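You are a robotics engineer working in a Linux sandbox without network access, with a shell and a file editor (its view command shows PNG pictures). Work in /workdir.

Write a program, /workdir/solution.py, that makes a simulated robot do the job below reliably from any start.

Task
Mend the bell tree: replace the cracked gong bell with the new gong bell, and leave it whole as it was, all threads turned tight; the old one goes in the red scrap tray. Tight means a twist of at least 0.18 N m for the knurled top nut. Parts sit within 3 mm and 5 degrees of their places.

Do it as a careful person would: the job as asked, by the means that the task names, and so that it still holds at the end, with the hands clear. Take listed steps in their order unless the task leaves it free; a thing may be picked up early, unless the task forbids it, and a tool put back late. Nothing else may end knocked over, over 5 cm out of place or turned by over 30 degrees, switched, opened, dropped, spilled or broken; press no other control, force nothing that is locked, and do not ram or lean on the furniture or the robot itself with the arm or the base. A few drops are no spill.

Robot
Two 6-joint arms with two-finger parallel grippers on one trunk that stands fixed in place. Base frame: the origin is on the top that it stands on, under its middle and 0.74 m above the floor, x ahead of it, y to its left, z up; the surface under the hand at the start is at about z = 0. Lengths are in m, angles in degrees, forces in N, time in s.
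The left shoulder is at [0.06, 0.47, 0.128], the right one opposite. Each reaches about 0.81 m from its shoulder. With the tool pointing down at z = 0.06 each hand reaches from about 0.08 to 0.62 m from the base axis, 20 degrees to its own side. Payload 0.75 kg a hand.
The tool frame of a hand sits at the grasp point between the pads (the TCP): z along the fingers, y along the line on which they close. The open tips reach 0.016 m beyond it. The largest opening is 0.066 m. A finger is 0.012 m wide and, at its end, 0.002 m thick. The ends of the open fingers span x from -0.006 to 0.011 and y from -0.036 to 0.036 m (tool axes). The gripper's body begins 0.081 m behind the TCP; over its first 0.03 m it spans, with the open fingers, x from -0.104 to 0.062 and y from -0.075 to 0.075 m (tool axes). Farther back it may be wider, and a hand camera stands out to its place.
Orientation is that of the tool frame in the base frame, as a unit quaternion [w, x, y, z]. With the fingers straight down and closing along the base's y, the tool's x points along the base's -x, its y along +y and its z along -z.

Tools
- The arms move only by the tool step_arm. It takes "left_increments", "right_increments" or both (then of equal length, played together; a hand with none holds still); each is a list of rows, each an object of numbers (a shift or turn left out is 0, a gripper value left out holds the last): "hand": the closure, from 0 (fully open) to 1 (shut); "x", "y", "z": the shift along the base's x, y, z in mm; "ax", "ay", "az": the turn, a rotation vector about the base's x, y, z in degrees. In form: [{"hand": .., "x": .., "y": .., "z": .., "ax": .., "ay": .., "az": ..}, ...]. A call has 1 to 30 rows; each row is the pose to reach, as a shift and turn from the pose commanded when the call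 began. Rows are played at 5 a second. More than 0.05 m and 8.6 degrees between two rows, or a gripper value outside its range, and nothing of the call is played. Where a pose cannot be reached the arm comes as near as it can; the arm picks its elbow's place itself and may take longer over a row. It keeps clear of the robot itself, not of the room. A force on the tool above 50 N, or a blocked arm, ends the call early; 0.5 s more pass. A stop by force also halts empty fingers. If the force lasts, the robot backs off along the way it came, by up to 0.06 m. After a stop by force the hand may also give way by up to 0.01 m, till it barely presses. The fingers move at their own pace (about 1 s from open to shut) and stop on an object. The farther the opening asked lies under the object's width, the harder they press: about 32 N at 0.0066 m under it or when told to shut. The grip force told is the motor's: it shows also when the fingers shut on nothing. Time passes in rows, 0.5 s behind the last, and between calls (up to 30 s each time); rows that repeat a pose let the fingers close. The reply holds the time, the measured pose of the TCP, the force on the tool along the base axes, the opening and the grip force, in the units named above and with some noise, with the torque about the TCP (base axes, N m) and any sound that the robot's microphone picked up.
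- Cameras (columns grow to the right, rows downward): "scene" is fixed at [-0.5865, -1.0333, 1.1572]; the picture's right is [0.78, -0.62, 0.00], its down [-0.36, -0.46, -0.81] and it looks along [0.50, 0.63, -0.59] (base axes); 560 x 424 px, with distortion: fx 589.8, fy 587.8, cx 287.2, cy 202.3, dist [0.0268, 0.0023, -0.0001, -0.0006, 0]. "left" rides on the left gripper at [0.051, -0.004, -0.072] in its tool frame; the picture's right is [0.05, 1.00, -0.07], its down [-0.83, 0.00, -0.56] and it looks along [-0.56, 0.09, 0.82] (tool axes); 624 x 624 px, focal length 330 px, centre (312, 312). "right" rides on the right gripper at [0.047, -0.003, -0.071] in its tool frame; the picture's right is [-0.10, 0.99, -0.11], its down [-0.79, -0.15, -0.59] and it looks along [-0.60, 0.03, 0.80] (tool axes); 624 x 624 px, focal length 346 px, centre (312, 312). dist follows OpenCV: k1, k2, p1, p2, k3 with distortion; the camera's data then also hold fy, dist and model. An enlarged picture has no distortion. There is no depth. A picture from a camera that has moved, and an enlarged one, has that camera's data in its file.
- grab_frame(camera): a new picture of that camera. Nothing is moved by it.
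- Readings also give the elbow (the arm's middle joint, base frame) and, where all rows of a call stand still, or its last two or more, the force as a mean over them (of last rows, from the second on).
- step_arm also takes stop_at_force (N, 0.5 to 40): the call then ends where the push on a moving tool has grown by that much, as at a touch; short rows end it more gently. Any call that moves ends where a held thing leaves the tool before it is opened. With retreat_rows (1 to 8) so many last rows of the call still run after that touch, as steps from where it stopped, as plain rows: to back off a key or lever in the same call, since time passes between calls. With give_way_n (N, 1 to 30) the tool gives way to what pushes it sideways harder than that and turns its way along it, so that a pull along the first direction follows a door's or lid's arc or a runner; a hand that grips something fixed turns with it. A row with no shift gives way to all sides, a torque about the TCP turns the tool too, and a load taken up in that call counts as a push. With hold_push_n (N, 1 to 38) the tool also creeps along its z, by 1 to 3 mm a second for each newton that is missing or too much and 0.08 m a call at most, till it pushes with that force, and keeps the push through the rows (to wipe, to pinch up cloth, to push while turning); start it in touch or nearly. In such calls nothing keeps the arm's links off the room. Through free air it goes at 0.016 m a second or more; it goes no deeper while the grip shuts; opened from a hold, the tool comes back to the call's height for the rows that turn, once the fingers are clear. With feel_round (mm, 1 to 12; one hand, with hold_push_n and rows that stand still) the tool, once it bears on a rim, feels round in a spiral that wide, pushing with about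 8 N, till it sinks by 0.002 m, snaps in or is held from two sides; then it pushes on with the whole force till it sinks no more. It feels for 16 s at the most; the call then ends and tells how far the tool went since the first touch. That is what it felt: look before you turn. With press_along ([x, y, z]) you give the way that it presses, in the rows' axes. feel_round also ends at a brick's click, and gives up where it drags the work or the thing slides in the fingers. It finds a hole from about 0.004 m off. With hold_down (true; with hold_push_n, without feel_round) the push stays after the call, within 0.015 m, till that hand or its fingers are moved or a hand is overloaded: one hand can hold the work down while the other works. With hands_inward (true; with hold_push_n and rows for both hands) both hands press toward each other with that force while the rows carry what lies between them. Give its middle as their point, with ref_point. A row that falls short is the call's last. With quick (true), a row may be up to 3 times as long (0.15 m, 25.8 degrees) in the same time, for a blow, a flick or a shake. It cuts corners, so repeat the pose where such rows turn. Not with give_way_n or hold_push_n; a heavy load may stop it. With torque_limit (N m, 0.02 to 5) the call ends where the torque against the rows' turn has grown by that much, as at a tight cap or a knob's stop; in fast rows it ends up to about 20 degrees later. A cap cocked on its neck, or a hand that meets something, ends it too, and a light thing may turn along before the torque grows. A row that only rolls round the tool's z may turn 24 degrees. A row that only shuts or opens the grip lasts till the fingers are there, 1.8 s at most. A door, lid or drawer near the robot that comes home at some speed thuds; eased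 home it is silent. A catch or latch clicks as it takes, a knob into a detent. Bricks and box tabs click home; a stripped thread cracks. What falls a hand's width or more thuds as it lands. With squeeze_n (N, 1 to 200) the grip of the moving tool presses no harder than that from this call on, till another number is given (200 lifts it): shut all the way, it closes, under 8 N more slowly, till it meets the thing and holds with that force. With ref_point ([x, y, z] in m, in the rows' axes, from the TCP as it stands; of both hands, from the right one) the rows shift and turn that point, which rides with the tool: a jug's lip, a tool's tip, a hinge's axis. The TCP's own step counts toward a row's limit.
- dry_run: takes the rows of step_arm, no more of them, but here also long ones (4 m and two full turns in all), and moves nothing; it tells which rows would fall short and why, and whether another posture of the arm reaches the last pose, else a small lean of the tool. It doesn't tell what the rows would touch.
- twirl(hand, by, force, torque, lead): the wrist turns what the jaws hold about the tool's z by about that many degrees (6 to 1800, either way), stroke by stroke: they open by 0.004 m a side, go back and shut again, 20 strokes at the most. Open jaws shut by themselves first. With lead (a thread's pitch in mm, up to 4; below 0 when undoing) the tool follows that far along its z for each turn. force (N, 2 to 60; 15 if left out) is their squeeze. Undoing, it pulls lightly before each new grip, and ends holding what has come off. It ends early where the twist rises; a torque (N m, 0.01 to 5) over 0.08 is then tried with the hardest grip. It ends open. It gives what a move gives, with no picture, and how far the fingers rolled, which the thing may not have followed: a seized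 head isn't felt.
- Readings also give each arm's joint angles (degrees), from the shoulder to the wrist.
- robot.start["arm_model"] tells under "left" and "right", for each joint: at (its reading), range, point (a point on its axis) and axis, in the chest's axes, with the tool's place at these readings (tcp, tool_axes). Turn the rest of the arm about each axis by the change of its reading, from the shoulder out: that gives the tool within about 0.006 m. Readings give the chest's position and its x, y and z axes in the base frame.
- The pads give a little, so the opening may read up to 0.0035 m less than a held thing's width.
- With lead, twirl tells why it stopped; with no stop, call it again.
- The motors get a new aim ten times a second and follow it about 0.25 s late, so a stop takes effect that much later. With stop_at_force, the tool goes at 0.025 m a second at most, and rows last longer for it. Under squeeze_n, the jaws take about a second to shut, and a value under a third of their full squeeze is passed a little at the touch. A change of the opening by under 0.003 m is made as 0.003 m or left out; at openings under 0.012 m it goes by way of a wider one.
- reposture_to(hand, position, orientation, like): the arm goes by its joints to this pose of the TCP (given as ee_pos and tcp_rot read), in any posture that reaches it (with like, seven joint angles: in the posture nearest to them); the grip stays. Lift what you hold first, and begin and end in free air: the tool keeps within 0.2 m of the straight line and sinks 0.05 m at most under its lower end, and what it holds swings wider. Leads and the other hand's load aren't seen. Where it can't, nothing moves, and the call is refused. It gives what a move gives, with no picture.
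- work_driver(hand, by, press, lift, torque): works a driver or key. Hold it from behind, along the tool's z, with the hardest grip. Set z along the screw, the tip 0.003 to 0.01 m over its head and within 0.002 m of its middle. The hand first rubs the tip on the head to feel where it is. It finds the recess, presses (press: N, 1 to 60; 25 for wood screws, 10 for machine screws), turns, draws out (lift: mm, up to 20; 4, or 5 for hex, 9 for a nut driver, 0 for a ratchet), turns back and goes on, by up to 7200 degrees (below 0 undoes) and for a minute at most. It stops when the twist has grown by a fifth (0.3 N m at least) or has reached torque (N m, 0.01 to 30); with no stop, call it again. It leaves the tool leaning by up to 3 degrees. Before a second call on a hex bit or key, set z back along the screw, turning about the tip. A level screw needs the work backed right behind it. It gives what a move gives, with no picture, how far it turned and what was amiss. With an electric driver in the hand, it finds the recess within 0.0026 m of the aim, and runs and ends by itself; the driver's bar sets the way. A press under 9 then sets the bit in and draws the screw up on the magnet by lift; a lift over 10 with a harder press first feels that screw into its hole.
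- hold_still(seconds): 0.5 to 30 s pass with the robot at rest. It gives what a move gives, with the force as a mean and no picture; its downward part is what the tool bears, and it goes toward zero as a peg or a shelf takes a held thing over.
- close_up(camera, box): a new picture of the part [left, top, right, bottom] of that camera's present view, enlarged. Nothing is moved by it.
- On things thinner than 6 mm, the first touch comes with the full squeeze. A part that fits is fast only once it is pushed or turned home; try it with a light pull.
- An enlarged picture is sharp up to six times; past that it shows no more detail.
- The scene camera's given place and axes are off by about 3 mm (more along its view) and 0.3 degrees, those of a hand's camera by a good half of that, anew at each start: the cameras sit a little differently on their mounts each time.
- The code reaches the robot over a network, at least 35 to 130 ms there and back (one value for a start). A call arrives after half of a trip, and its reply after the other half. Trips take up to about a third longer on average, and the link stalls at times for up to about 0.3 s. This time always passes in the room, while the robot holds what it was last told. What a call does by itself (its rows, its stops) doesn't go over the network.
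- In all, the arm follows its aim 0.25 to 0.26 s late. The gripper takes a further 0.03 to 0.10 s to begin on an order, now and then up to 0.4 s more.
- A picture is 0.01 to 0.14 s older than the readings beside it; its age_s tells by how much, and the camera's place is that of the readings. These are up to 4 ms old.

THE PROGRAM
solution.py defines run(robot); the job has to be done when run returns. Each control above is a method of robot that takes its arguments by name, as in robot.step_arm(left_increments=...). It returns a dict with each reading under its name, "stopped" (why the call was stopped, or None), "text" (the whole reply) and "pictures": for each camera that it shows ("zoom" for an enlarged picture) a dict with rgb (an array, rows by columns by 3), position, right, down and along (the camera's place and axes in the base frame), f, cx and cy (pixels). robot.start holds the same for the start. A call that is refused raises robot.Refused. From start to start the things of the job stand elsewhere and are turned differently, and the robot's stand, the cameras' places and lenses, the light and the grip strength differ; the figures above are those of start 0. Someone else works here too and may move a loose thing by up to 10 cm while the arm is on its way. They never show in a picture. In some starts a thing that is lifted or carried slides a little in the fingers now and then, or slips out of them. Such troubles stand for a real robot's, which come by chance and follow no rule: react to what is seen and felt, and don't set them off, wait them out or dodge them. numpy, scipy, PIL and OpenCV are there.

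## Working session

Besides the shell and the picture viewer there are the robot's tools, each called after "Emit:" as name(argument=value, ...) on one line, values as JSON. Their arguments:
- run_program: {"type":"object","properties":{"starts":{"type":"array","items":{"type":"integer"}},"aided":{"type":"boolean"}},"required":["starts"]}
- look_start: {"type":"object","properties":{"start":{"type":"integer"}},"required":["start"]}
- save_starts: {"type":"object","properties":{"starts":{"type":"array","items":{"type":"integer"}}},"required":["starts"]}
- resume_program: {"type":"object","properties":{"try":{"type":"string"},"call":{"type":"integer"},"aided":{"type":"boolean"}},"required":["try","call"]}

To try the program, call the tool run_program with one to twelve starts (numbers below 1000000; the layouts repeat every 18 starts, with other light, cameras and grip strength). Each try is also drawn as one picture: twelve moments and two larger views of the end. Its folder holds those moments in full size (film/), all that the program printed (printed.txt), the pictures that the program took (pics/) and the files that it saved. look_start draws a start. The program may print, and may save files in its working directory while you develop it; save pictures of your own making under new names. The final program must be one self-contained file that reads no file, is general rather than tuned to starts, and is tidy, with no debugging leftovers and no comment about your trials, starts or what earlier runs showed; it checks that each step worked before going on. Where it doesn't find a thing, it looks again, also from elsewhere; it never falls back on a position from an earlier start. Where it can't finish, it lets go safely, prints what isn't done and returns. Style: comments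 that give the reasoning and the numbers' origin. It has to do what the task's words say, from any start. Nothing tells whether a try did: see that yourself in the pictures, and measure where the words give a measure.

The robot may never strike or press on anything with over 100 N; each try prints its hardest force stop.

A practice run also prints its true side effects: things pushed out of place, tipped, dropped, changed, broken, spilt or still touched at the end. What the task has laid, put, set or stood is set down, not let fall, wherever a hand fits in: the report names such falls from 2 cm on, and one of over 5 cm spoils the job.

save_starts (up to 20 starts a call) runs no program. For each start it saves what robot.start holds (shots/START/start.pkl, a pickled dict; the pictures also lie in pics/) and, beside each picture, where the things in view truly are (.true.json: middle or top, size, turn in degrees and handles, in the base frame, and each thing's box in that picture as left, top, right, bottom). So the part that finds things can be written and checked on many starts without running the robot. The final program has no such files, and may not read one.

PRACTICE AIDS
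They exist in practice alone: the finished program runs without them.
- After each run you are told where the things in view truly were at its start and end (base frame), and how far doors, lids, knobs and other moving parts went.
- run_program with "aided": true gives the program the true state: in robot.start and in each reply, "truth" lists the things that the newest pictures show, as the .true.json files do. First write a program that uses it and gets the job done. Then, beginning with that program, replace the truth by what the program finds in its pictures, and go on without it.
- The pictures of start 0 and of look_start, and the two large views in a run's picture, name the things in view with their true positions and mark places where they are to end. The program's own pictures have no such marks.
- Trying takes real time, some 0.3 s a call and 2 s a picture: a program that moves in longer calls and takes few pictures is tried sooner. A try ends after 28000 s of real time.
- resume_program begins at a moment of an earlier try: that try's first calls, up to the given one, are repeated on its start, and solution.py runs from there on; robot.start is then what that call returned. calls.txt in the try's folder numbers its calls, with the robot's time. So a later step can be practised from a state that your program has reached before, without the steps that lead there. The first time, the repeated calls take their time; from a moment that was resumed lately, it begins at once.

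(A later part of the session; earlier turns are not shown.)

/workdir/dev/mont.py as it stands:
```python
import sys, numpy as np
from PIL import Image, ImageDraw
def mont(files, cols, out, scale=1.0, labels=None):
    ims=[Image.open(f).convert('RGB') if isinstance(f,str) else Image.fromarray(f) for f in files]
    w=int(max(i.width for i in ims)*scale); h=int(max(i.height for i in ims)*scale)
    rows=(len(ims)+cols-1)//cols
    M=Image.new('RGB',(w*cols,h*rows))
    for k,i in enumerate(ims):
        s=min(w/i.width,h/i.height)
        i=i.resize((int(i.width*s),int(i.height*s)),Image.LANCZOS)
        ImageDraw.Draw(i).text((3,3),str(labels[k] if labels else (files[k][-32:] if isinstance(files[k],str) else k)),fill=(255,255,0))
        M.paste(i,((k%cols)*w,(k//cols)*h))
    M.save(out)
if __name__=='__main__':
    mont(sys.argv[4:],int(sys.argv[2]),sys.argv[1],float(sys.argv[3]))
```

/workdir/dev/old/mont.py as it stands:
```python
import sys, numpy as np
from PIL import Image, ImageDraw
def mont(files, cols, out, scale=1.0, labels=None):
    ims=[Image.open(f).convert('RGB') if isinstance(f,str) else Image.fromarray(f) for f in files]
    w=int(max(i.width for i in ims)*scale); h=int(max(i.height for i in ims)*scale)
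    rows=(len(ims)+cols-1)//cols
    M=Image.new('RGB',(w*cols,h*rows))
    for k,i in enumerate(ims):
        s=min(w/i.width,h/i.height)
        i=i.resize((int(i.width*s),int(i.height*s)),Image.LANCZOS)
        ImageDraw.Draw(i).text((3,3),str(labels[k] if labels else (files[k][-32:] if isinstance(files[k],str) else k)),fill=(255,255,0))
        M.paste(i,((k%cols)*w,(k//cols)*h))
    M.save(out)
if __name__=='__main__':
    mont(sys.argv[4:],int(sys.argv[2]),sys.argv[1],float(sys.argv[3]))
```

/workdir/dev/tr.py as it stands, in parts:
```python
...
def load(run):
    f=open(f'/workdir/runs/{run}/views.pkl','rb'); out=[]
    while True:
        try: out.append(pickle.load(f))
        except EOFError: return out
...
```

Emit:
run_program(starts=[118,119,120,121,122,123,124,125,126,127,128,129])

```text
start 118: the program ran to its end; ended at 981 s after 460 calls; force stops 0; side effects: none; picture: runs/044_start118/film.png
truly, at the start (base frame, m): bell tree foot middle [0.236, -0.08, 0.094], turned -100.0 degrees; largest gong bell middle [0.236, -0.08, 0.052], turned -100.0 degrees; large gong bell middle [0.236, -0.08, 0.08], turned -100.0 degrees; new gong bell middle [0.215, -0.295, 0.02], turned -100.0 degrees; small gong bell middle [0.236, -0.08, 0.136], turned -100.0 degrees; smallest gong bell middle [0.236, -0.08, 0.163], turned -100.0 degrees; knurled top nut middle [0.236, -0.08, 0.201], turned -100.0 degrees; cracked gong bell middle [0.236, -0.08, 0.108], turned -100.0 degrees; red scrap tray top [0.304, 0.206, 0.002], turned -138.0 degrees; spares tray middle [0.182, -0.264, 0.004], turned -113.0 degrees; red scrap tray middle [0.304, 0.206, 0.004], turned -138.0 degrees; leaflet middle [0.573, 0.0, 0.129], turned -108.0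 degrees
truly, at the end (base frame, m): bell tree foot middle [0.23, -0.084, 0.094], turned -96.0 degrees; largest gong bell middle [0.23, -0.084, 0.052], turned -96.0 degrees; large gong bell middle [0.23, -0.084, 0.08], turned -97.0 degrees; new gong bell middle [0.23, -0.084, 0.108], turned -81.0 degrees; small gong bell middle [0.23, -0.084, 0.135], turned -97.0 degrees; smallest gong bell middle [0.229, -0.084, 0.163], turned -101.0 degrees; knurled top nut middle [0.23, -0.084, 0.2], turned 31.0 degrees; cracked gong bell middle [0.309, 0.211, 0.02], turned -76.0 degrees; red scrap tray top [0.304, 0.206, 0.002], turned -138.0 degrees; yellow t-shirt middle [0.376, -0.564, 0.032], its own corners (two of the hem, then the upper outer ends) [[0.386, -0.485, 0.001], [0.381, -0.558, 0.001], [0.27, -0.595, 0.001], [0.461, -0.524, 0.001]], the middle of its top edge [0.338, -0.642, 0.005], 21% lying open; clothes basket middle [0.367, -0.559, 0.034], turned 170.0 degrees; spares tray middle [0.182, -0.264, 0.004], turned -113.0 degrees; red scrap tray middle [0.304, 0.206, 0.004], turned -138.0 degrees
Looking again: the fingers missed the small bell.
The new bell is on the tree, the top nut is tight and the cracked bell lies in the red tray.

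start 119: the program ran to its end; ended at 1237 s after 576 calls; force stops 0; side effects: none; picture: runs/044_start119/film.png
truly, at the start (base frame, m): bell tree foot middle [0.289, -0.009, 0.09], turned -99.0 degrees; largest gong bell middle [0.289, -0.009, 0.051], turned -99.0 degrees; large gong bell middle [0.289, -0.009, 0.077], turned -99.0 degrees; new gong bell middle [0.271, -0.223, 0.02], turned -99.0 degrees; small gong bell middle [0.289, -0.009, 0.13], turned -99.0 degrees; smallest gong bell middle [0.289, -0.009, 0.157], turned -99.0 degrees; knurled top nut middle [0.289, -0.009, 0.192], turned -99.0 degrees; cracked gong bell middle [0.289, -0.009, 0.104], turned -99.0 degrees; red scrap tray top [0.226, 0.178, 0.004], turned -87.0 degrees; red scrap tray middle [0.226, 0.178, 0.006], turned -87.0 degrees; leaflet middle [0.542, -0.067, 0.13], turned -73.0 degrees; spares tray middle [0.307, -0.238, 0.006], turned -87.0 degrees
truly, at the end (base frame, m): bell tree foot middle [0.289, -0.011, 0.09], turned -96.0 degrees; largest gong bell middle [0.29, -0.011, 0.051], turned -98.0 degrees; large gong bell middle [0.289, -0.011, 0.077], turned -99.0 degrees; new gong bell middle [0.289, -0.011, 0.104], turned -84.0 degrees; small gong bell middle [0.29, -0.011, 0.13], turned -95.0 degrees; smallest gong bell middle [0.29, -0.011, 0.156], turned -95.0 degrees; knurled top nut middle [0.289, -0.011, 0.192], turned -154.0 degrees; cracked gong bell middle [0.227, 0.181, 0.02], turned -97.0 degrees; red scrap tray top [0.226, 0.178, 0.004], turned -87.0 degrees; spares tray middle [0.307, -0.238, 0.006], turned -87.0 degrees; yellow t-shirt middle [0.53, -0.538, 0.033], its own corners (two of the hem, then the upper outer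 ends) [[0.514, -0.461, 0.003], [0.532, -0.531, 0.003], [0.439, -0.601, 0.002], [0.598, -0.473, 0.002]], the middle of its top edge [0.519, -0.625, 0.006], 21% lying open; clothes basket middle [0.52, -0.537, 0.036], turned -172.0 degrees; red scrap tray middle [0.226, 0.178, 0.006], turned -87.0 degrees
The new bell is on the tree, the top nut is tight and the cracked bell lies in the red tray.

start 120: the program ran to its end; ended at 1045 s after 483 calls; force stops 0; side effects: none; picture: runs/044_start120/film.png
truly, at the start (base frame, m): bell tree foot middle [0.295, -0.047, 0.085], turned -108.0 degrees; largest gong bell middle [0.295, -0.047, 0.045], turned -108.0 degrees; large gong bell middle [0.295, -0.047, 0.072], turned -108.0 degrees; new gong bell middle [0.243, -0.256, 0.014], turned -108.0 degrees; small gong bell middle [0.295, -0.047, 0.124], turned -108.0 degrees; smallest gong bell middle [0.295, -0.047, 0.151], turned -108.0 degrees; knurled top nut middle [0.295, -0.047, 0.186], turned -108.0 degrees; cracked gong bell middle [0.295, -0.047, 0.098], turned -108.0 degrees; red scrap tray top [0.321, 0.195, -0.002], turned -108.0 degrees; red scrap tray middle [0.321, 0.195, 0.0], turned -108.0 degrees; spares tray middle [0.212, -0.274, 0.0], turned -90.0 degrees; leaflet middle [0.578, 0.102, 0.125], turned -93.0 degrees
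truly, at the end (base frame, m): bell tree foot middle [0.292, -0.051, 0.085], turned -107.0 degrees; largest gong bell middle [0.292, -0.051, 0.045], turned -108.0 degrees; large gong bell middle [0.292, -0.051, 0.072], turned -108.0 degrees; new gong bell middle [0.292, -0.051, 0.098], turned -101.0 degrees; small gong bell middle [0.292, -0.051, 0.124], turned -110.0 degrees; smallest gong bell middle [0.291, -0.051, 0.151], turned -111.0 degrees; knurled top nut middle [0.292, -0.051, 0.186], turned -123.0 degrees; cracked gong bell middle [0.325, 0.202, 0.014], turned -83.0 degrees; red scrap tray top [0.321, 0.195, -0.002], turned -108.0 degrees; yellow t-shirt middle [0.432, -0.538, 0.028], its own corners (two of the hem, then the upper outer ends) [[0.436, -0.458, -0.003], [0.437, -0.531, -0.003], [0.33, -0.577, -0.003], [0.514, -0.491, -0.003]], the middle of its top edge [0.401, -0.619, 0.001], 21% lying open; clothes basket middle [0.423, -0.534, 0.032], turned 174.0 degrees; spares tray middle [0.212, -0.273, 0.0], turned -90.0 degrees; red scrap tray middle [0.321, 0.195, 0.0], turned -108.0 degrees
The new bell is on the tree, the top nut is tight and the cracked bell lies in the red tray.

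start 121: the program ran to its end; ended at 1084 s after 507 calls; force stops 0; side effects: none; picture: runs/044_start121/film.png
truly, at the start (base frame, m): bell tree foot middle [0.272, -0.091, 0.096], turned -91.0 degrees; largest gong bell middle [0.272, -0.091, 0.055], turned -91.0 degrees; large gong bell middle [0.272, -0.091, 0.083], turned -91.0 degrees; new gong bell middle [0.283, -0.307, 0.023], turned -91.0 degrees; small gong bell middle [0.272, -0.091, 0.138], turned -91.0 degrees; smallest gong bell middle [0.272, -0.091, 0.166], turned -91.0 degrees; knurled top nut middle [0.272, -0.091, 0.203], turned -91.0 degrees; cracked gong bell middle [0.272, -0.091, 0.111], turned -91.0 degrees; red scrap tray top [0.261, 0.167, 0.005], turned -96.0 degrees; red scrap tray middle [0.261, 0.167, 0.007], turned -96.0 degrees; spares tray middle [0.271, -0.306, 0.007], turned -91.0 degrees; leaflet middle [0.539, -0.129, 0.132], turned -87.0 degrees
truly, at the end (base frame, m): bell tree foot middle [0.272, -0.094, 0.096], turned -92.0 degrees; largest gong bell middle [0.271, -0.095, 0.055], turned -92.0 degrees; large gong bell middle [0.272, -0.095, 0.083], turned -93.0 degrees; new gong bell middle [0.271, -0.095, 0.11], turned -70.0 degrees; small gong bell middle [0.271, -0.094, 0.138], turned -91.0 degrees; smallest gong bell middle [0.271, -0.094, 0.166], turned -89.0 degrees; knurled top nut middle [0.272, -0.094, 0.203], turned -104.0 degrees; cracked gong bell middle [0.262, 0.174, 0.023], turned -77.0 degrees; red scrap tray top [0.261, 0.167, 0.005], turned -96.0 degrees; spares tray middle [0.271, -0.306, 0.007], turned -91.0 degrees; yellow t-shirt middle [0.462, -0.604, 0.036], its own corners (two of the hem, then the upper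 outer ends) [[0.458, -0.525, 0.005], [0.466, -0.598, 0.005], [0.363, -0.653, 0.005], [0.54, -0.551, 0.005]], the middle of its top edge [0.438, -0.688, 0.009], 20% lying open; clothes basket middle [0.453, -0.601, 0.042], turned 179.0 degrees; red scrap tray middle [0.261, 0.167, 0.007], turned -96.0 degrees
Looking again: a part left the fingers.
The new bell is on the tree, the top nut is tight and the cracked bell lies in the red tray.

start 122: the program ran to its end; ended at 941 s after 454 calls; force stops 0; side effects: none; picture: runs/044_start122/film.png
truly, at the start (base frame, m): bell tree foot middle [0.249, -0.046, 0.092], turned -115.0 degrees; largest gong bell middle [0.249, -0.046, 0.053], turned -115.0 degrees; large gong bell middle [0.249, -0.046, 0.079], turned -115.0 degrees; new gong bell middle [0.17, -0.247, 0.022], turned -115.0 degrees; small gong bell middle [0.249, -0.046, 0.132], turned -115.0 degrees; smallest gong bell middle [0.249, -0.046, 0.159], turned -115.0 degrees; knurled top nut middle [0.249, -0.046, 0.194], turned -115.0 degrees; cracked gong bell middle [0.249, -0.046, 0.106], turned -115.0 degrees; red scrap tray top [0.226, 0.178, 0.005], turned -102.0 degrees; red scrap tray middle [0.226, 0.178, 0.007], turned -102.0 degrees; leaflet middle [0.504, -0.008, 0.132], turned -91.0 degrees; spares tray middle [0.179, -0.296, 0.007], turned -109.0 degrees
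truly, at the end (base frame, m): bell tree foot middle [0.25, -0.048, 0.092], turned -117.0 degrees; largest gong bell middle [0.25, -0.048, 0.053], turned -118.0 degrees; large gong bell middle [0.25, -0.048, 0.079], turned -118.0 degrees; new gong bell middle [0.249, -0.049, 0.106], turned -117.0 degrees; small gong bell middle [0.249, -0.048, 0.132], turned -118.0 degrees; smallest gong bell middle [0.249, -0.048, 0.159], turned -117.0 degrees; knurled top nut middle [0.25, -0.048, 0.194], turned -28.0 degrees; cracked gong bell middle [0.23, 0.184, 0.022], turned -103.0 degrees; red scrap tray top [0.226, 0.178, 0.005], turned -102.0 degrees; yellow t-shirt middle [0.369, -0.586, 0.035], its own corners (two of the hem, then the upper outer ends) [[0.372, -0.506, 0.005], [0.374, -0.579, 0.005], [0.267, -0.626, 0.004], [0.451, -0.538, 0.004]], the middle of its top edge [0.339, -0.667, 0.008], 21% lying open; clothes basket middle [0.36, -0.582, 0.037], turned 175.0 degrees; spares tray middle [0.179, -0.296, 0.007], turned -109.0 degrees; red scrap tray middle [0.226, 0.178, 0.007], turned -102.0 degrees
The new bell is on the tree, the top nut is tight and the cracked bell lies in the red tray.

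start 123: the program ran to its end; ended at 994 s after 466 calls; force stops 0; side effects: none; picture: runs/044_start123/film.png
truly, at the start (base frame, m): bell tree foot middle [0.253, -0.103, 0.086], turned -130.0 degrees; largest gong bell middle [0.253, -0.103, 0.047], turned -130.0 degrees; large gong bell middle [0.253, -0.103, 0.073], turned -130.0 degrees; new gong bell middle [0.289, -0.297, 0.017], turned -95.0 degrees; small gong bell middle [0.253, -0.103, 0.125], turned -130.0 degrees; smallest gong bell middle [0.253, -0.103, 0.151], turned -130.0 degrees; knurled top nut middle [0.253, -0.103, 0.186], turned -130.0 degrees; cracked gong bell middle [0.253, -0.103, 0.099], turned -130.0 degrees; red scrap tray top [0.272, 0.143, 0.0], turned -87.0 degrees; spares tray middle [0.273, -0.328, 0.002], turned -101.0 degrees; leaflet middle [0.602, -0.17, 0.127], turned -93.0 degrees
truly, at the end (base frame, m): bell tree foot middle [0.252, -0.104, 0.086], turned -130.0 degrees; largest gong bell middle [0.253, -0.104, 0.047], turned -131.0 degrees; large gong bell middle [0.253, -0.104, 0.073], turned -131.0 degrees; new gong bell middle [0.253, -0.104, 0.099], turned -72.0 degrees; small gong bell middle [0.253, -0.104, 0.125], turned -131.0 degrees; smallest gong bell middle [0.253, -0.104, 0.151], turned -131.0 degrees; knurled top nut middle [0.252, -0.104, 0.186], turned -120.0 degrees; cracked gong bell middle [0.277, 0.152, 0.017], turned -114.0 degrees; red scrap tray top [0.272, 0.143, 0.0], turned -87.0 degrees; spares tray middle [0.273, -0.328, 0.002], turned -101.0 degrees; yellow t-shirt middle [0.476, -0.609, 0.03], its own corners (two of the hem, then the upper outer ends) [[0.475, -0.529, 0.0], [0.48, -0.602, -0.001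], [0.376, -0.654, -0.001], [0.555, -0.557, -0.001]], the middle of its top edge [0.45, -0.691, 0.003], 21% lying open; clothes basket middle [0.467, -0.605, 0.032], turned 178.0 degrees; red scrap tray middle [0.272, 0.143, 0.002], turned -87.0 degrees
The new bell is on the tree, the top nut is tight and the cracked bell lies in the red tray.

start 124: the program ran to its end; ended at 1009 s after 465 calls; force stops 0; side effects: none; picture: runs/044_start124/film.png
truly, at the start (base frame, m): bell tree foot middle [0.285, -0.023, 0.09], turned -97.0 degrees; largest gong bell middle [0.285, -0.023, 0.049], turned -97.0 degrees; large gong bell middle [0.285, -0.023, 0.077], turned -97.0 degrees; new gong bell middle [0.272, -0.238, 0.016], turned -97.0 degrees; small gong bell middle [0.285, -0.023, 0.132], turned -97.0 degrees; smallest gong bell middle [0.285, -0.023, 0.159], turned -97.0 degrees; knurled top nut middle [0.285, -0.023, 0.196], turned -97.0 degrees; cracked gong bell middle [0.285, -0.023, 0.104], turned -97.0 degrees; red scrap tray top [0.319, 0.201, -0.001], turned -140.0 degrees; red scrap tray middle [0.319, 0.201, 0.001], turned -140.0 degrees; spares tray middle [0.246, -0.264, 0.001], turned -69.0 degrees; leaflet middle [0.576, -0.176, 0.126], turned -95.0 degrees
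truly, at the end (base frame, m): bell tree foot middle [0.285, -0.035, 0.09], turned -95.0 degrees; largest gong bell middle [0.285, -0.035, 0.049], turned -96.0 degrees; large gong bell middle [0.285, -0.035, 0.077], turned -96.0 degrees; new gong bell middle [0.284, -0.036, 0.104], turned -91.0 degrees; small gong bell middle [0.284, -0.036, 0.132], turned -95.0 degrees; smallest gong bell middle [0.285, -0.036, 0.159], turned -84.0 degrees; knurled top nut middle [0.285, -0.035, 0.196], turned -10.0 degrees; cracked gong bell middle [0.327, 0.204, 0.016], turned -67.0 degrees; red scrap tray top [0.319, 0.201, -0.001], turned -140.0 degrees; yellow t-shirt middle [0.408, -0.555, 0.029], its own corners (two of the hem, then the upper outer ends) [[0.415, -0.476, -0.001], [0.412, -0.548, -0.001], [0.303, -0.589, -0.002], [0.492, -0.512, -0.002]], the middle of its top edge [0.373, -0.634, 0.002], 21% lying open; clothes basket middle [0.399, -0.55, 0.035], turned 171.0 degrees; spares tray middle [0.246, -0.264, 0.001], turned -69.0 degrees; red scrap tray middle [0.319, 0.201, 0.001], turned -140.0 degrees
Looking again: the smallest bell is not where it was.
The new bell is on the tree, the top nut is tight and the cracked bell lies in the red tray.

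start 125: the program ran to its end; ended at 974 s after 462 calls; force stops 0; side effects: none; picture: runs/044_start125/film.png
truly, at the start (base frame, m): bell tree foot middle [0.224, -0.044, 0.085], turned -103.0 degrees; largest gong bell middle [0.224, -0.044, 0.045], turned -103.0 degrees; large gong bell middle [0.224, -0.044, 0.072], turned -103.0 degrees; new gong bell middle [0.19, -0.257, 0.014], turned -103.0 degrees; small gong bell middle [0.224, -0.044, 0.125], turned -103.0 degrees; smallest gong bell middle [0.224, -0.044, 0.151], turned -103.0 degrees; knurled top nut middle [0.224, -0.044, 0.187], turned -103.0 degrees; cracked gong bell middle [0.224, -0.044, 0.098], turned -103.0 degrees; red scrap tray top [0.202, 0.225, -0.003], turned -121.0 degrees; leaflet middle [0.481, -0.062, 0.124], turned -105.0 degrees; red scrap tray middle [0.202, 0.225, -0.001], turned -121.0 degrees; spares tray middle [0.21, -0.251, -0.001], turned -99.0 degrees
truly, at the end (base frame, m): bell tree foot middle [0.217, -0.048, 0.085], turned -98.0 degrees; largest gong bell middle [0.217, -0.048, 0.045], turned -98.0 degrees; large gong bell middle [0.218, -0.048, 0.072], turned -99.0 degrees; new gong bell middle [0.217, -0.048, 0.098], turned -91.0 degrees; small gong bell middle [0.218, -0.047, 0.125], turned -99.0 degrees; smallest gong bell middle [0.217, -0.048, 0.151], turned -100.0 degrees; knurled top nut middle [0.217, -0.048, 0.187], turned 151.0 degrees; cracked gong bell middle [0.211, 0.229, 0.014], turned -87.0 degrees; red scrap tray top [0.202, 0.225, -0.003], turned -121.0 degrees; yellow t-shirt middle [0.416, -0.568, 0.027], its own corners (two of the hem, then the upper outer ends) [[0.411, -0.489, -0.003], [0.419, -0.561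, -0.004], [0.318, -0.618, -0.004], [0.492, -0.513, -0.004]], the middle of its top edge [0.394, -0.652, 0.0], 20% lying open; clothes basket middle [0.407, -0.565, 0.029], turned -179.0 degrees; spares tray middle [0.21, -0.251, -0.001], turned -99.0 degrees; red scrap tray middle [0.202, 0.225, -0.001], turned -121.0 degrees
Looking again: the fingers missed the top nut.
The new bell is on the tree, the top nut is tight and the cracked bell lies in the red tray.

start 126: the program ran to its end; ended at 1106 s after 522 calls; force stops 0; side effects: none; picture: runs/044_start126/film.png
truly, at the start (base frame, m): bell tree foot middle [0.26, -0.071, 0.094], turned -91.0 degrees; largest gong bell middle [0.26, -0.071, 0.054], turned -91.0 degrees; large gong bell middle [0.26, -0.071, 0.081], turned -91.0 degrees; new gong bell middle [0.273, -0.287, 0.023], turned -91.0 degrees; small gong bell middle [0.26, -0.071, 0.134], turned -91.0 degrees; smallest gong bell middle [0.26, -0.071, 0.161], turned -91.0 degrees; knurled top nut middle [0.26, -0.071, 0.197], turned -91.0 degrees; cracked gong bell middle [0.26, -0.071, 0.107], turned -91.0 degrees; red scrap tray top [0.247, 0.12, 0.006], turned -108.0 degrees; red scrap tray middle [0.247, 0.12, 0.008], turned -108.0 degrees; spares tray middle [0.239, -0.302, 0.008], turned -98.0 degrees; leaflet middle [0.581, -0.012, 0.132], turned -94.0 degrees
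truly, at the end (base frame, m): bell tree foot middle [0.26, -0.073, 0.094], turned -91.0 degrees; largest gong bell middle [0.26, -0.074, 0.054], turned -91.0 degrees; large gong bell middle [0.26, -0.073, 0.081], turned -92.0 degrees; new gong bell middle [0.26, -0.073, 0.107], turned -69.0 degrees; small gong bell middle [0.26, -0.073, 0.134], turned -91.0 degrees; smallest gong bell middle [0.26, -0.073, 0.161], turned -73.0 degrees; knurled top nut middle [0.26, -0.073, 0.196], turned -94.0 degrees; cracked gong bell middle [0.248, 0.124, 0.023], turned -82.0 degrees; red scrap tray top [0.247, 0.12, 0.006], turned -108.0 degrees; spares tray middle [0.239, -0.302, 0.008], turned -98.0 degrees; yellow t-shirt middle [0.41, -0.626, 0.036], its own corners (two of the hem, then the upper outer ends) [[0.413, -0.547, 0.005], [0.415, -0.62, 0.005], [0.308, -0.667, 0.005], [0.492, -0.578, 0.005]], the middle of its top edge [0.38, -0.708, 0.009], 21% lying open; clothes basket middle [0.401, -0.623, 0.042], turned 175.0 degrees; red scrap tray middle [0.247, 0.12, 0.008], turned -108.0 degrees
Looking again: the fingers missed the smallest bell.
The new bell is on the tree, the top nut is tight and the cracked bell lies in the red tray.

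start 127: the program ran to its end; ended at 1009 s after 481 calls; force stops 0; side effects: none; picture: runs/044_start127/film.png
truly, at the start (base frame, m): bell tree foot middle [0.294, -0.103, 0.088], turned -100.0 degrees; largest gong bell middle [0.294, -0.103, 0.048], turned -100.0 degrees; large gong bell middle [0.294, -0.103, 0.075], turned -100.0 degrees; new gong bell middle [0.272, -0.318, 0.016], turned -100.0 degrees; small gong bell middle [0.294, -0.103, 0.129], turned -100.0 degrees; smallest gong bell middle [0.294, -0.103, 0.156], turned -100.0 degrees; knurled top nut middle [0.294, -0.103, 0.192], turned -100.0 degrees; cracked gong bell middle [0.294, -0.103, 0.102], turned -100.0 degrees; red scrap tray top [0.246, 0.115, -0.001], turned -89.0 degrees; spares tray middle [0.257, -0.314, 0.001], turned -101.0 degrees; leaflet middle [0.583, -0.148, 0.126], turned -87.0 degrees
truly, at the end (base frame, m): bell tree foot middle [0.293, -0.106, 0.088], turned -99.0 degrees; largest gong bell middle [0.293, -0.106, 0.048], turned -100.0 degrees; large gong bell middle [0.293, -0.106, 0.075], turned -100.0 degrees; new gong bell middle [0.292, -0.105, 0.102], turned -79.0 degrees; small gong bell middle [0.292, -0.106, 0.129], turned -89.0 degrees; smallest gong bell middle [0.292, -0.106, 0.156], turned -100.0 degrees; knurled top nut middle [0.293, -0.106, 0.192], turned 33.0 degrees; cracked gong bell middle [0.245, 0.121, 0.016], turned -93.0 degrees; red scrap tray top [0.246, 0.115, -0.001], turned -89.0 degrees; spares tray middle [0.257, -0.314, 0.001], turned -101.0 degrees; yellow t-shirt middle [0.469, -0.604, 0.029], its own corners (two of the hem, then the upper outer ends) [[0.464, -0.525, -0.002], [0.473, -0.597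, -0.002], [0.371, -0.654, -0.002], [0.546, -0.549, -0.002]], the middle of its top edge [0.447, -0.688, 0.002], 20% lying open; clothes basket middle [0.46, -0.601, 0.031], turned -180.0 degrees; red scrap tray middle [0.246, 0.115, 0.001], turned -89.0 degrees
Looking again: the fingers missed the small bell.
The new bell is on the tree, the top nut is tight and the cracked bell lies in the red tray.

start 128: the program ran to its end; ended at 978 s after 466 calls; force stops 0; side effects: none; picture: runs/044_start128/film.png
truly, at the start (base frame, m): bell tree foot middle [0.274, 0.007, 0.086], turned -89.0 degrees; largest gong bell middle [0.274, 0.007, 0.045], turned -89.0 degrees; large gong bell middle [0.274, 0.007, 0.073], turned -89.0 degrees; new gong bell middle [0.291, -0.208, 0.013], turned -89.0 degrees; small gong bell middle [0.274, 0.007, 0.128], turned -89.0 degrees; smallest gong bell middle [0.274, 0.007, 0.155], turned -89.0 degrees; knurled top nut middle [0.274, 0.007, 0.192], turned -89.0 degrees; cracked gong bell middle [0.274, 0.007, 0.1], turned -89.0 degrees; red scrap tray top [0.258, 0.199, -0.004], turned -107.0 degrees; red scrap tray middle [0.258, 0.199, -0.002], turned -107.0 degrees; spares tray middle [0.275, -0.215, -0.002], turned -103.0 degrees; leaflet middle [0.571, -0.09, 0.123], turned -74.0 degrees
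truly, at the end (base frame, m): bell tree foot middle [0.273, 0.007, 0.086], turned -90.0 degrees; largest gong bell middle [0.272, 0.007, 0.045], turned -91.0 degrees; large gong bell middle [0.272, 0.007, 0.073], turned -91.0 degrees; new gong bell middle [0.272, 0.007, 0.1], turned -79.0 degrees; small gong bell middle [0.272, 0.007, 0.127], turned -104.0 degrees; smallest gong bell middle [0.273, 0.007, 0.155], turned -96.0 degrees; knurled top nut middle [0.273, 0.007, 0.191], turned -26.0 degrees; cracked gong bell middle [0.263, 0.202, 0.013], turned -87.0 degrees; red scrap tray top [0.258, 0.198, -0.004], turned -107.0 degrees; yellow t-shirt middle [0.529, -0.49, 0.026], its own corners (two of the hem, then the upper outer ends) [[0.516, -0.412, -0.005], [0.532, -0.483, -0.005], [0.436, -0.549, -0.005], [0.6, -0.427, -0.005]], the middle of its top edge [0.515, -0.576, -0.001], 21% lying open; spares tray middle [0.275, -0.215, -0.002], turned -103.0 degrees; clothes basket middle [0.519, -0.488, 0.028], turned -174.0 degrees; red scrap tray middle [0.258, 0.198, -0.002], turned -107.0 degrees
The new bell is on the tree, the top nut is tight and the cracked bell lies in the red tray.

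start 129: the program ran to its end; ended at 986 s after 460 calls; force stops 0; side effects: none; picture: runs/044_start129/film.png
truly, at the start (base frame, m): bell tree foot middle [0.322, 0.093, 0.092], turned -108.0 degrees; largest gong bell middle [0.322, 0.093, 0.05], turned -108.0 degrees; large gong bell middle [0.322, 0.093, 0.078], turned -108.0 degrees; new gong bell middle [0.271, -0.116, 0.017], turned -108.0 degrees; small gong bell middle [0.322, 0.093, 0.134], turned -108.0 degrees; smallest gong bell middle [0.322, 0.093, 0.162], turned -108.0 degrees; knurled top nut middle [0.322, 0.093, 0.199], turned -108.0 degrees; cracked gong bell middle [0.322, 0.093, 0.106], turned -108.0 degrees; red scrap tray top [0.288, 0.315, 0.0], turned -94.0 degrees; red scrap tray middle [0.288, 0.315, 0.002], turned -94.0 degrees; yellow t-shirt middle [0.512, -0.469, 0.029], its own corners (two of the hem, then the upper outer ends) [[0.506, -0.39, -0.001], [0.515, -0.462, -0.001], [0.415, -0.521, -0.002], [0.588, -0.413, -0.002]], the middle of its top edge [0.491, -0.553, 0.002], 20% lying open; clothes basket middle [0.503, -0.467, 0.031], turned -179.0 degrees
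truly, at the end (base frame, m): bell tree foot middle [0.319, 0.095, 0.092], turned -107.0 degrees; largest gong bell middle [0.319, 0.095, 0.05], turned -107.0 degrees; large gong bell middle [0.319, 0.095, 0.078], turned -107.0 degrees; new gong bell middle [0.319, 0.095, 0.106], turned -105.0 degrees; small gong bell middle [0.319, 0.095, 0.134], turned -107.0 degrees; smallest gong bell middle [0.319, 0.095, 0.162], turned -107.0 degrees; knurled top nut middle [0.319, 0.095, 0.199], turned -151.0 degrees; cracked gong bell middle [0.289, 0.322, 0.017], turned -79.0 degrees; red scrap tray top [0.288, 0.315, 0.0], turned -94.0 degrees; red scrap tray middle [0.288, 0.315, 0.002], turned -94.0 degrees; yellow t-shirt middle [0.512, -0.469, 0.029], its own corners (two of the hem, then the upper outer ends) [[0.506, -0.39, -0.001], [0.515, -0.462, -0.001], [0.415, -0.521, -0.002], [0.588, -0.413, -0.002]], the middle of its top edge [0.491, -0.553, 0.002], 20% lying open; clothes basket middle [0.503, -0.467, 0.031], turned -179.0 degrees; spares tray middle [0.29, -0.138, 0.002], turned -95.0 degrees
The new bell is on the tree, the top nut is tight and the cracked bell lies in the red tray.
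```

```bash
cd /workdir && cp solution.py dev/old/solution_044.py && head -5 runs/044_start118/calls.txt | cut -c1-300; ls runs/044_start118/pics | head -5; ls runs/044_start118/pics | wc -l; cat runs/044_start118/pics/$(ls runs/044_start118/pics | grep json | tail -1) | cut -c1-400
```

```text
1 4.2 s step_arm
2 6.0 s step_arm
3 9.4 s step_arm
4 9.5 s grab_frame
5 14.7 s step_arm
000_left.json
000_left.png
000_right.json
000_right.png
000_scene.json
172
{"position": [0.2208, -0.0386, 0.261], "right": [0.9235, 0.3793, 0.0582], "down": [0.2907, -0.7906, 0.539], "along": [0.2504, -0.4807, -0.8404], "f": 325.6, "cx": 312.0, "cy": 312.0, "age_s": 0.106}
```

```bash
cd /workdir && cat > dev/lowpics.py <<'EOF'
import sys,glob,json,numpy as np
for r in sys.argv[1:]:
    print('##',r)
    out=[]
    for f in sorted(glob.glob(f'/workdir/runs/{r}/pics/*.json')):
        if 'true' in f: continue
        p=json.load(open(f))['position']
        if p[2]<0.24: out.append(f"{f.split('/')[-1][:-5]}({p[0]:.2f},{p[1]:.2f},{p[2]:.2f})")
    print(' '.join(out))
EOF
python3 dev/lowpics.py 044_start118 044_start125 044_start126 044_start127; ls runs/044_start118/pics/*.png | xargs -n1 basename | tr '\n' ' '
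```

```text
## 044_start118
023_left(0.15,0.15,0.22) 054_right(0.13,-0.31,0.22) 188_right(0.01,-0.33,0.12) 197_right(0.01,-0.32,0.14) 212_right(0.01,-0.27,0.15) 221_right(0.01,-0.26,0.17) 234_right(0.26,-0.39,0.15) 243_right(0.26,-0.39,0.16) 258_left(0.24,0.27,0.13) 266_left(0.25,0.26,0.15) 269_right(0.18,-0.33,0.23) 272_right(0.18,-0.33,0.17) 283_right(0.18,-0.33,0.15) 307_right(0.26,-0.39,0.23) 309_right(0.26,-0.38,0.17) 325_right(0.35,-0.38,0.22) 327_right(0.34,-0.38,0.17) 333_right(0.35,-0.38,0.15) 358_right(0.01,-0.27,0.23) 360_right(0.01,-0.26,0.17) 366_right(0.01,-0.26,0.15) 385_right(0.01,-0.33,0.23) 387_right(0.01,-0.33,0.17) 396_right(0.01,-0.32,0.12)
## 044_start125
023_left(0.16,0.19,0.22) 054_right(0.13,-0.26,0.22) 189_right(0.01,-0.32,0.12) 198_right(0.01,-0.31,0.14) 215_right(0.01,-0.26,0.14) 224_right(0.00,-0.25,0.16) 239_right(0.06,-0.20,0.14) 247_right(0.06,-0.19,0.16) 265_left(0.18,0.29,0.13) 274_left(0.18,0.28,0.15) 278_right(0.16,-0.29,0.22) 280_right(0.16,-0.29,0.17) 287_right(0.17,-0.29,0.14) 304_right(0.06,-0.20,0.22) 306_right(0.06,-0.20,0.16) 318_right(0.06,-0.20,0.14) 336_right(0.00,-0.25,0.22) 338_right(0.01,-0.25,0.16) 344_right(0.00,-0.25,0.14) 361_right(0.01,-0.32,0.22) 363_right(0.01,-0.32,0.16) 379_right(-0.07,-0.31,0.22) 381_right(-0.07,-0.31,0.16) 387_right(-0.07,-0.31,0.12)
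## 044_start126
023_left(0.17,0.16,0.22) 055_right(0.15,-0.29,0.22) 212_right(0.01,-0.33,0.13) 220_right(0.01,-0.32,0.15) 234_right(0.01,-0.26,0.15) 243_right(0.01,-0.26,0.17) 255_right(0.06,-0.21,0.15) 263_right(0.06,-0.20,0.17) 283_left(0.20,0.20,0.14) 292_left(0.21,0.19,0.15) 295_right(0.23,-0.31,0.23) 297_right(0.23,-0.32,0.18) 306_right(0.23,-0.31,0.16) 327_right(0.06,-0.21,0.23) 329_right(0.06,-0.21,0.17) 336_right(0.06,-0.20,0.15) 357_right(0.01,-0.27,0.23) 359_right(0.01,-0.26,0.17) 375_right(0.08,-0.30,0.23) 377_right(0.08,-0.30,0.17) 384_right(0.08,-0.30,0.15) 408_right(0.01,-0.33,0.23) 410_right(0.01,-0.33,0.17) 416_right(0.01,-0.32,0.13)
## 044_start127
023_left(0.20,0.13,0.23) 053_right(0.15,-0.32,0.22) 201_right(0.01,-0.34,0.12) 209_right(0.01,-0.33,0.14) 224_right(0.01,-0.27,0.15) 231_right(0.01,-0.27,0.16) 246_right(0.06,-0.21,0.15) 255_right(0.07,-0.21,0.17) 272_left(0.20,0.21,0.12) 281_left(0.21,0.20,0.13) 284_right(0.23,-0.35,0.23) 286_right(0.23,-0.35,0.17) 294_right(0.23,-0.34,0.15) 313_right(0.06,-0.21,0.23) 316_right(0.07,-0.21,0.17) 330_right(0.11,-0.26,0.23) 332_right(0.11,-0.25,0.17) 339_right(0.11,-0.25,0.15) 360_right(0.01,-0.27,0.23) 362_right(0.01,-0.27,0.17) 368_right(0.01,-0.27,0.15) 391_right(0.01,-0.34,0.23) 393_right(0.02,-0.34,0.17) 402_right(0.01,-0.33,0.13)
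000_left.png 000_right.png 000_scene.png 005_left.png 008_left.png 011_left.png 014_left.png 017_left.png 020_left.png 023_left.png 025_left.png 028_left.png 031_left.png 033_left.png 037_right.png 040_right.png 043_right.png 046_right.png 049_right.png 052_right.png 054_right.png 057_right.png 060_right.png 062_right.png 065_right.png 067_right.png 069_right.png 072_right.png 074_right.png 089_right.png 104_right.png 120_right.png 137_right.png 152_right.png 167_right.png 181_right.png 183_right.png 188_right.png 197_right.png 200_right.png 209_right.png 212_right.png 221_right.png 223_right.png 231_right.png 234_right.png 243_right.png 247_left.png 254_left.png 258_left.png 266_left.png 269_right.png 272_right.png 283_right.png 285_right.png 287_right.png 304_right.png 307_right.png 309_right.png 318_right.png 320_right.png 322_right.png 325_right.png 327_right.png 333_right.png 336_right.png 338_right.png 356_right.png 358_right.png 360_right.png 366_right.png 369_right.png 371_right.png 383_right.png 385_right.png 387_right.png 396_right.png 399_right.png 401_right.png 411_right.png 423_right.png 436_right.png 448_right.png 464_right.png 486_right.png 507_right.png 
```

```bash
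cd /workdir/runs && ls 044_start125/pics/3[67]*.png 044_start126/pics/3[5-7]*.png 044_start127/pics/3[1-3]*.png | xargs -n1 basename | tr '\n' ' '; python3 ../dev/mont.py /tmp/m.png 4 0.5 044_start118/pics/{307,309,320,325}_right.png 044_start125/pics/{361,363,374,379}_right.png 044_start126/pics/{357,359,370,375}_right.png 044_start127/pics/{313,316,326,330}_right.png 2>&1 | tail -2
```

```text
361_right.png 363_right.png 373_right.png 375_right.png 377_right.png 379_right.png 355_right.png 357_right.png 359_right.png 369_right.png 371_right.png 373_right.png 375_right.png 377_right.png 311_right.png 313_right.png 316_right.png 324_right.png 326_right.png 328_right.png 330_right.png 332_right.png 339_right.png     fp = builtins.open(filename, "rb")
FileNotFoundError: [Errno 2] No such file or directory: '044_start125/pics/374_right.png'
```

```bash
cd /workdir/runs && python3 ../dev/mont.py /tmp/m.png 4 0.45 044_start118/pics/{307,309,320,325}_right.png 044_start125/pics/{361,363,375,379}_right.png 044_start126/pics/{357,359,371,375}_right.png 044_start127/pics/{313,316,326,330}_right.png 2>&1 | tail -2
```

```text
(no output)
```

View /tmp/m.png

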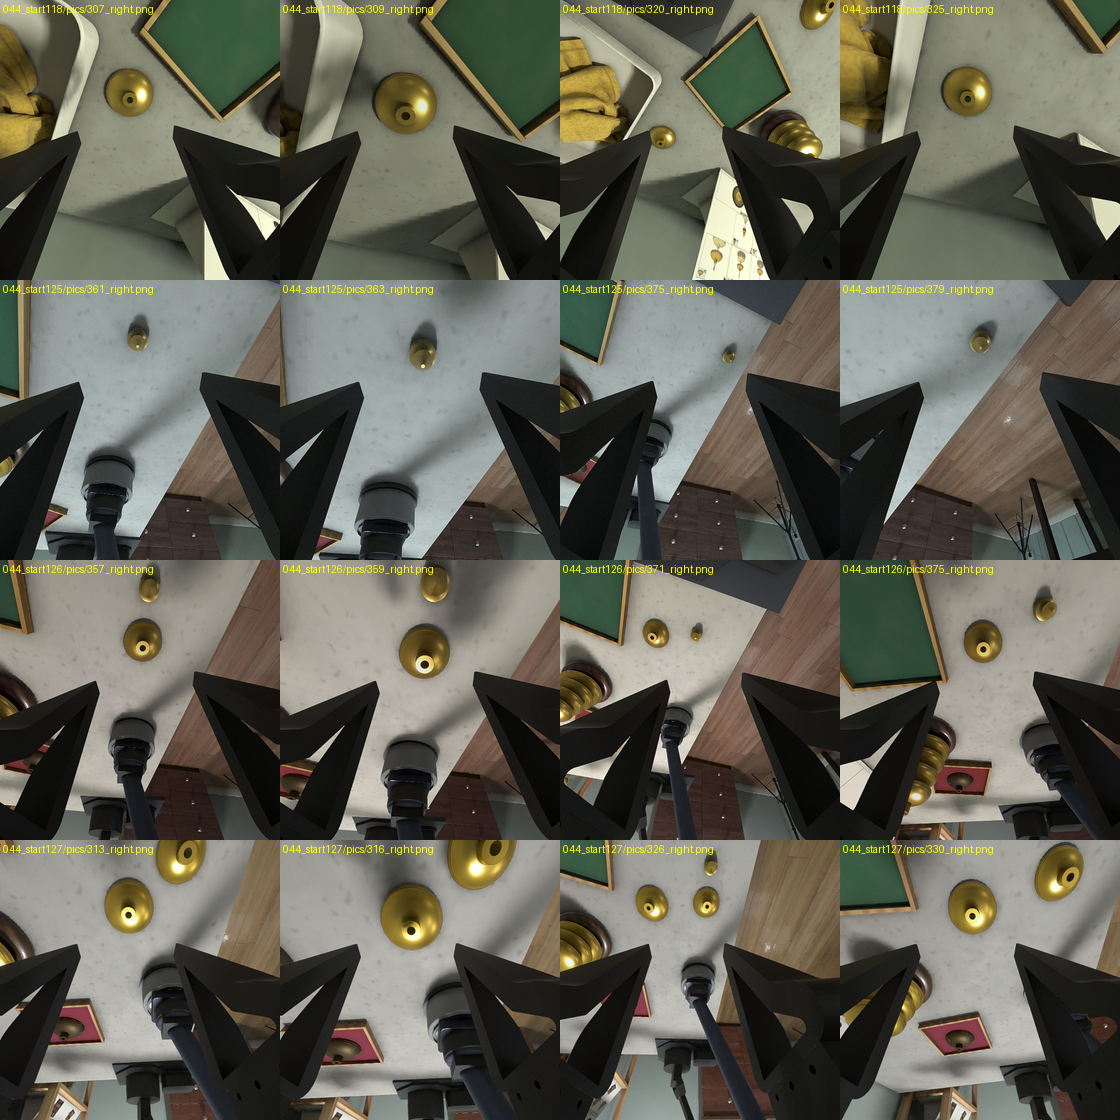

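```bash
cd /workdir && cat > solution.py <<'EOF'
import sys; sys.path.insert(0,'/workdir/dev'); import drv
def run(robot): drv.go(robot)
EOF
ls runs/044_start119/pics/*.png | xargs -n1 basename | sed 's/_.*//' | tail -60 | tr '\n' ' '; echo; ls runs/030_start101/pics/*.png | xargs -n1 basename | sed 's/_.*//' | tail -60 | tr '\n' ' '
```

```text
108 122 136 154 168 187 203 221 233 235 242 250 254 260 263 271 273 285 288 295 300 309 312 322 325 327 335 337 340 359 362 364 372 374 376 392 394 396 404 406 409 424 426 428 436 439 441 454 456 476 490 503 518 531 544 560 573 596 616 628 
111 129 148 162 177 195 207 212 224 226 232 241 244 251 255 263 265 273 276 285 289 297 301 309 312 314 322 324 326 341 343 345 351 355 357 374 376 379 389 391 393 407 409 411 419 422 424 437 451 463 484 498 516 533 548 569 589 604 627 642 
```

Emit:
run_program(starts=[119,101,124], aided=true)

```text
start 119: the program ran to its end; ended at 1236 s after 565 calls; force stops 0; side effects: none; picture: runs/045_start119/film.png
truly, at the start (base frame, m): bell tree foot middle [0.289, -0.009, 0.09], turned -99.0 degrees; largest gong bell middle [0.289, -0.009, 0.051], turned -99.0 degrees; large gong bell middle [0.289, -0.009, 0.077], turned -99.0 degrees; new gong bell middle [0.271, -0.223, 0.02], turned -99.0 degrees; small gong bell middle [0.289, -0.009, 0.13], turned -99.0 degrees; smallest gong bell middle [0.289, -0.009, 0.157], turned -99.0 degrees; knurled top nut middle [0.289, -0.009, 0.192], turned -99.0 degrees; cracked gong bell middle [0.289, -0.009, 0.104], turned -99.0 degrees; red scrap tray top [0.226, 0.178, 0.004], turned -87.0 degrees; red scrap tray middle [0.226, 0.178, 0.006], turned -87.0 degrees; leaflet middle [0.542, -0.067, 0.13], turned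 -73.0 degrees; spares tray middle [0.307, -0.238, 0.006], turned -87.0 degrees
truly, at the end (base frame, m): bell tree foot middle [0.29, -0.012, 0.09], turned -99.0 degrees; largest gong bell middle [0.29, -0.012, 0.051], turned -99.0 degrees; large gong bell middle [0.29, -0.012, 0.077], turned -100.0 degrees; new gong bell middle [0.29, -0.012, 0.104], turned -82.0 degrees; small gong bell middle [0.29, -0.012, 0.13], turned -82.0 degrees; smallest gong bell middle [0.289, -0.012, 0.156], turned -101.0 degrees; knurled top nut middle [0.29, -0.012, 0.192], turned -42.0 degrees; cracked gong bell middle [0.226, 0.182, 0.02], turned -98.0 degrees; red scrap tray top [0.226, 0.178, 0.004], turned -87.0 degrees; spares tray middle [0.307, -0.238, 0.006], turned -87.0 degrees; yellow t-shirt middle [0.53, -0.538, 0.033], its own corners (two of the hem, then the upper outer ends) [[0.514, -0.461, 0.003], [0.532, -0.531, 0.003], [0.439, -0.601, 0.002], [0.598, -0.473, 0.002]], the middle of its top edge [0.519, -0.625, 0.006], 21% lying open; red scrap tray middle [0.226, 0.178, 0.006], turned -87.0 degrees; clothes basket middle [0.52, -0.537, 0.036], turned -172.0 degrees
Looking again: the small bell is not where it was.
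The new bell is on the tree, the top nut is tight and the cracked bell lies in the red tray.

start 101: the program ran to its end; ended at 1129 s after 527 calls; force stops 0; side effects: none; picture: runs/045_start101/film.png
truly, at the start (base frame, m): bell tree foot middle [0.289, -0.009, 0.09], turned -99.0 degrees; largest gong bell middle [0.289, -0.009, 0.051], turned -99.0 degrees; large gong bell middle [0.289, -0.009, 0.077], turned -99.0 degrees; new gong bell middle [0.271, -0.223, 0.02], turned -99.0 degrees; small gong bell middle [0.289, -0.009, 0.13], turned -99.0 degrees; smallest gong bell middle [0.289, -0.009, 0.157], turned -99.0 degrees; knurled top nut middle [0.289, -0.009, 0.192], turned -99.0 degrees; cracked gong bell middle [0.289, -0.009, 0.104], turned -99.0 degrees; red scrap tray top [0.226, 0.178, 0.004], turned -87.0 degrees; red scrap tray middle [0.226, 0.178, 0.006], turned -87.0 degrees; leaflet middle [0.542, -0.067, 0.13], turned -73.0 degrees; spares tray middle [0.307, -0.238, 0.006], turned -87.0 degrees
truly, at the end (base frame, m): bell tree foot middle [0.291, -0.013, 0.09], turned -100.0 degrees; largest gong bell middle [0.291, -0.012, 0.051], turned -101.0 degrees; large gong bell middle [0.291, -0.013, 0.077], turned -101.0 degrees; new gong bell middle [0.291, -0.012, 0.104], turned -87.0 degrees; small gong bell middle [0.291, -0.013, 0.13], turned -102.0 degrees; smallest gong bell middle [0.291, -0.013, 0.156], turned -101.0 degrees; knurled top nut middle [0.291, -0.013, 0.192], turned -49.0 degrees; cracked gong bell middle [0.23, 0.184, 0.02], turned -96.0 degrees; red scrap tray top [0.226, 0.178, 0.004], turned -87.0 degrees; spares tray middle [0.307, -0.238, 0.006], turned -87.0 degrees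; yellow t-shirt middle [0.53, -0.538, 0.033], its own corners (two of the hem, then the upper outer ends) [[0.514, -0.461, 0.003], [0.532, -0.531, 0.003], [0.439, -0.601, 0.002], [0.598, -0.473, 0.002]], the middle of its top edge [0.519, -0.625, 0.006], 21% lying open; red scrap tray middle [0.226, 0.178, 0.006], turned -87.0 degrees; clothes basket middle [0.52, -0.537, 0.036], turned -172.0 degrees
The new bell is on the tree, the top nut is tight and the cracked bell lies in the red tray.

start 124: the program ran to its end; ended at 1039 s after 482 calls; force stops 0; side effects: none; picture: runs/045_start124/film.png
truly, at the start (base frame, m): bell tree foot middle [0.285, -0.023, 0.09], turned -97.0 degrees; largest gong bell middle [0.285, -0.023, 0.049], turned -97.0 degrees; large gong bell middle [0.285, -0.023, 0.077], turned -97.0 degrees; new gong bell middle [0.272, -0.238, 0.016], turned -97.0 degrees; small gong bell middle [0.285, -0.023, 0.132], turned -97.0 degrees; smallest gong bell middle [0.285, -0.023, 0.159], turned -97.0 degrees; knurled top nut middle [0.285, -0.023, 0.196], turned -97.0 degrees; cracked gong bell middle [0.285, -0.023, 0.104], turned -97.0 degrees; red scrap tray top [0.319, 0.201, -0.001], turned -140.0 degrees; red scrap tray middle [0.319, 0.201, 0.001], turned -140.0 degrees; spares tray middle [0.246, -0.264, 0.001], turned -69.0 degrees; leaflet middle [0.576, -0.176, 0.126], turned -95.0 degrees
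truly, at the end (base frame, m): bell tree foot middle [0.281, -0.032, 0.09], turned -94.0 degrees; largest gong bell middle [0.28, -0.032, 0.049], turned -95.0 degrees; large gong bell middle [0.28, -0.032, 0.077], turned -95.0 degrees; new gong bell middle [0.28, -0.032, 0.104], turned -86.0 degrees; small gong bell middle [0.28, -0.032, 0.132], turned -95.0 degrees; smallest gong bell middle [0.281, -0.032, 0.159], turned -82.0 degrees; knurled top nut middle [0.281, -0.032, 0.196], turned -7.0 degrees; cracked gong bell middle [0.326, 0.203, 0.016], turned -70.0 degrees; red scrap tray top [0.319, 0.201, -0.001], turned -140.0 degrees; yellow t-shirt middle [0.408, -0.555, 0.029], its own corners (two of the hem, then the upper outer ends) [[0.415, -0.476, -0.001], [0.412, -0.548, -0.001], [0.303, -0.589, -0.002], [0.492, -0.512, -0.002]], the middle of its top edge [0.373, -0.634, 0.002], 21% lying open; clothes basket middle [0.399, -0.55, 0.035], turned 171.0 degrees; spares tray middle [0.246, -0.264, 0.001], turned -69.0 degrees; red scrap tray middle [0.319, 0.201, 0.001], turned -140.0 degrees
Looking again: the fingers missed the smallest bell.
The new bell is on the tree, the top nut is tight and the cracked bell lies in the red tray.
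```

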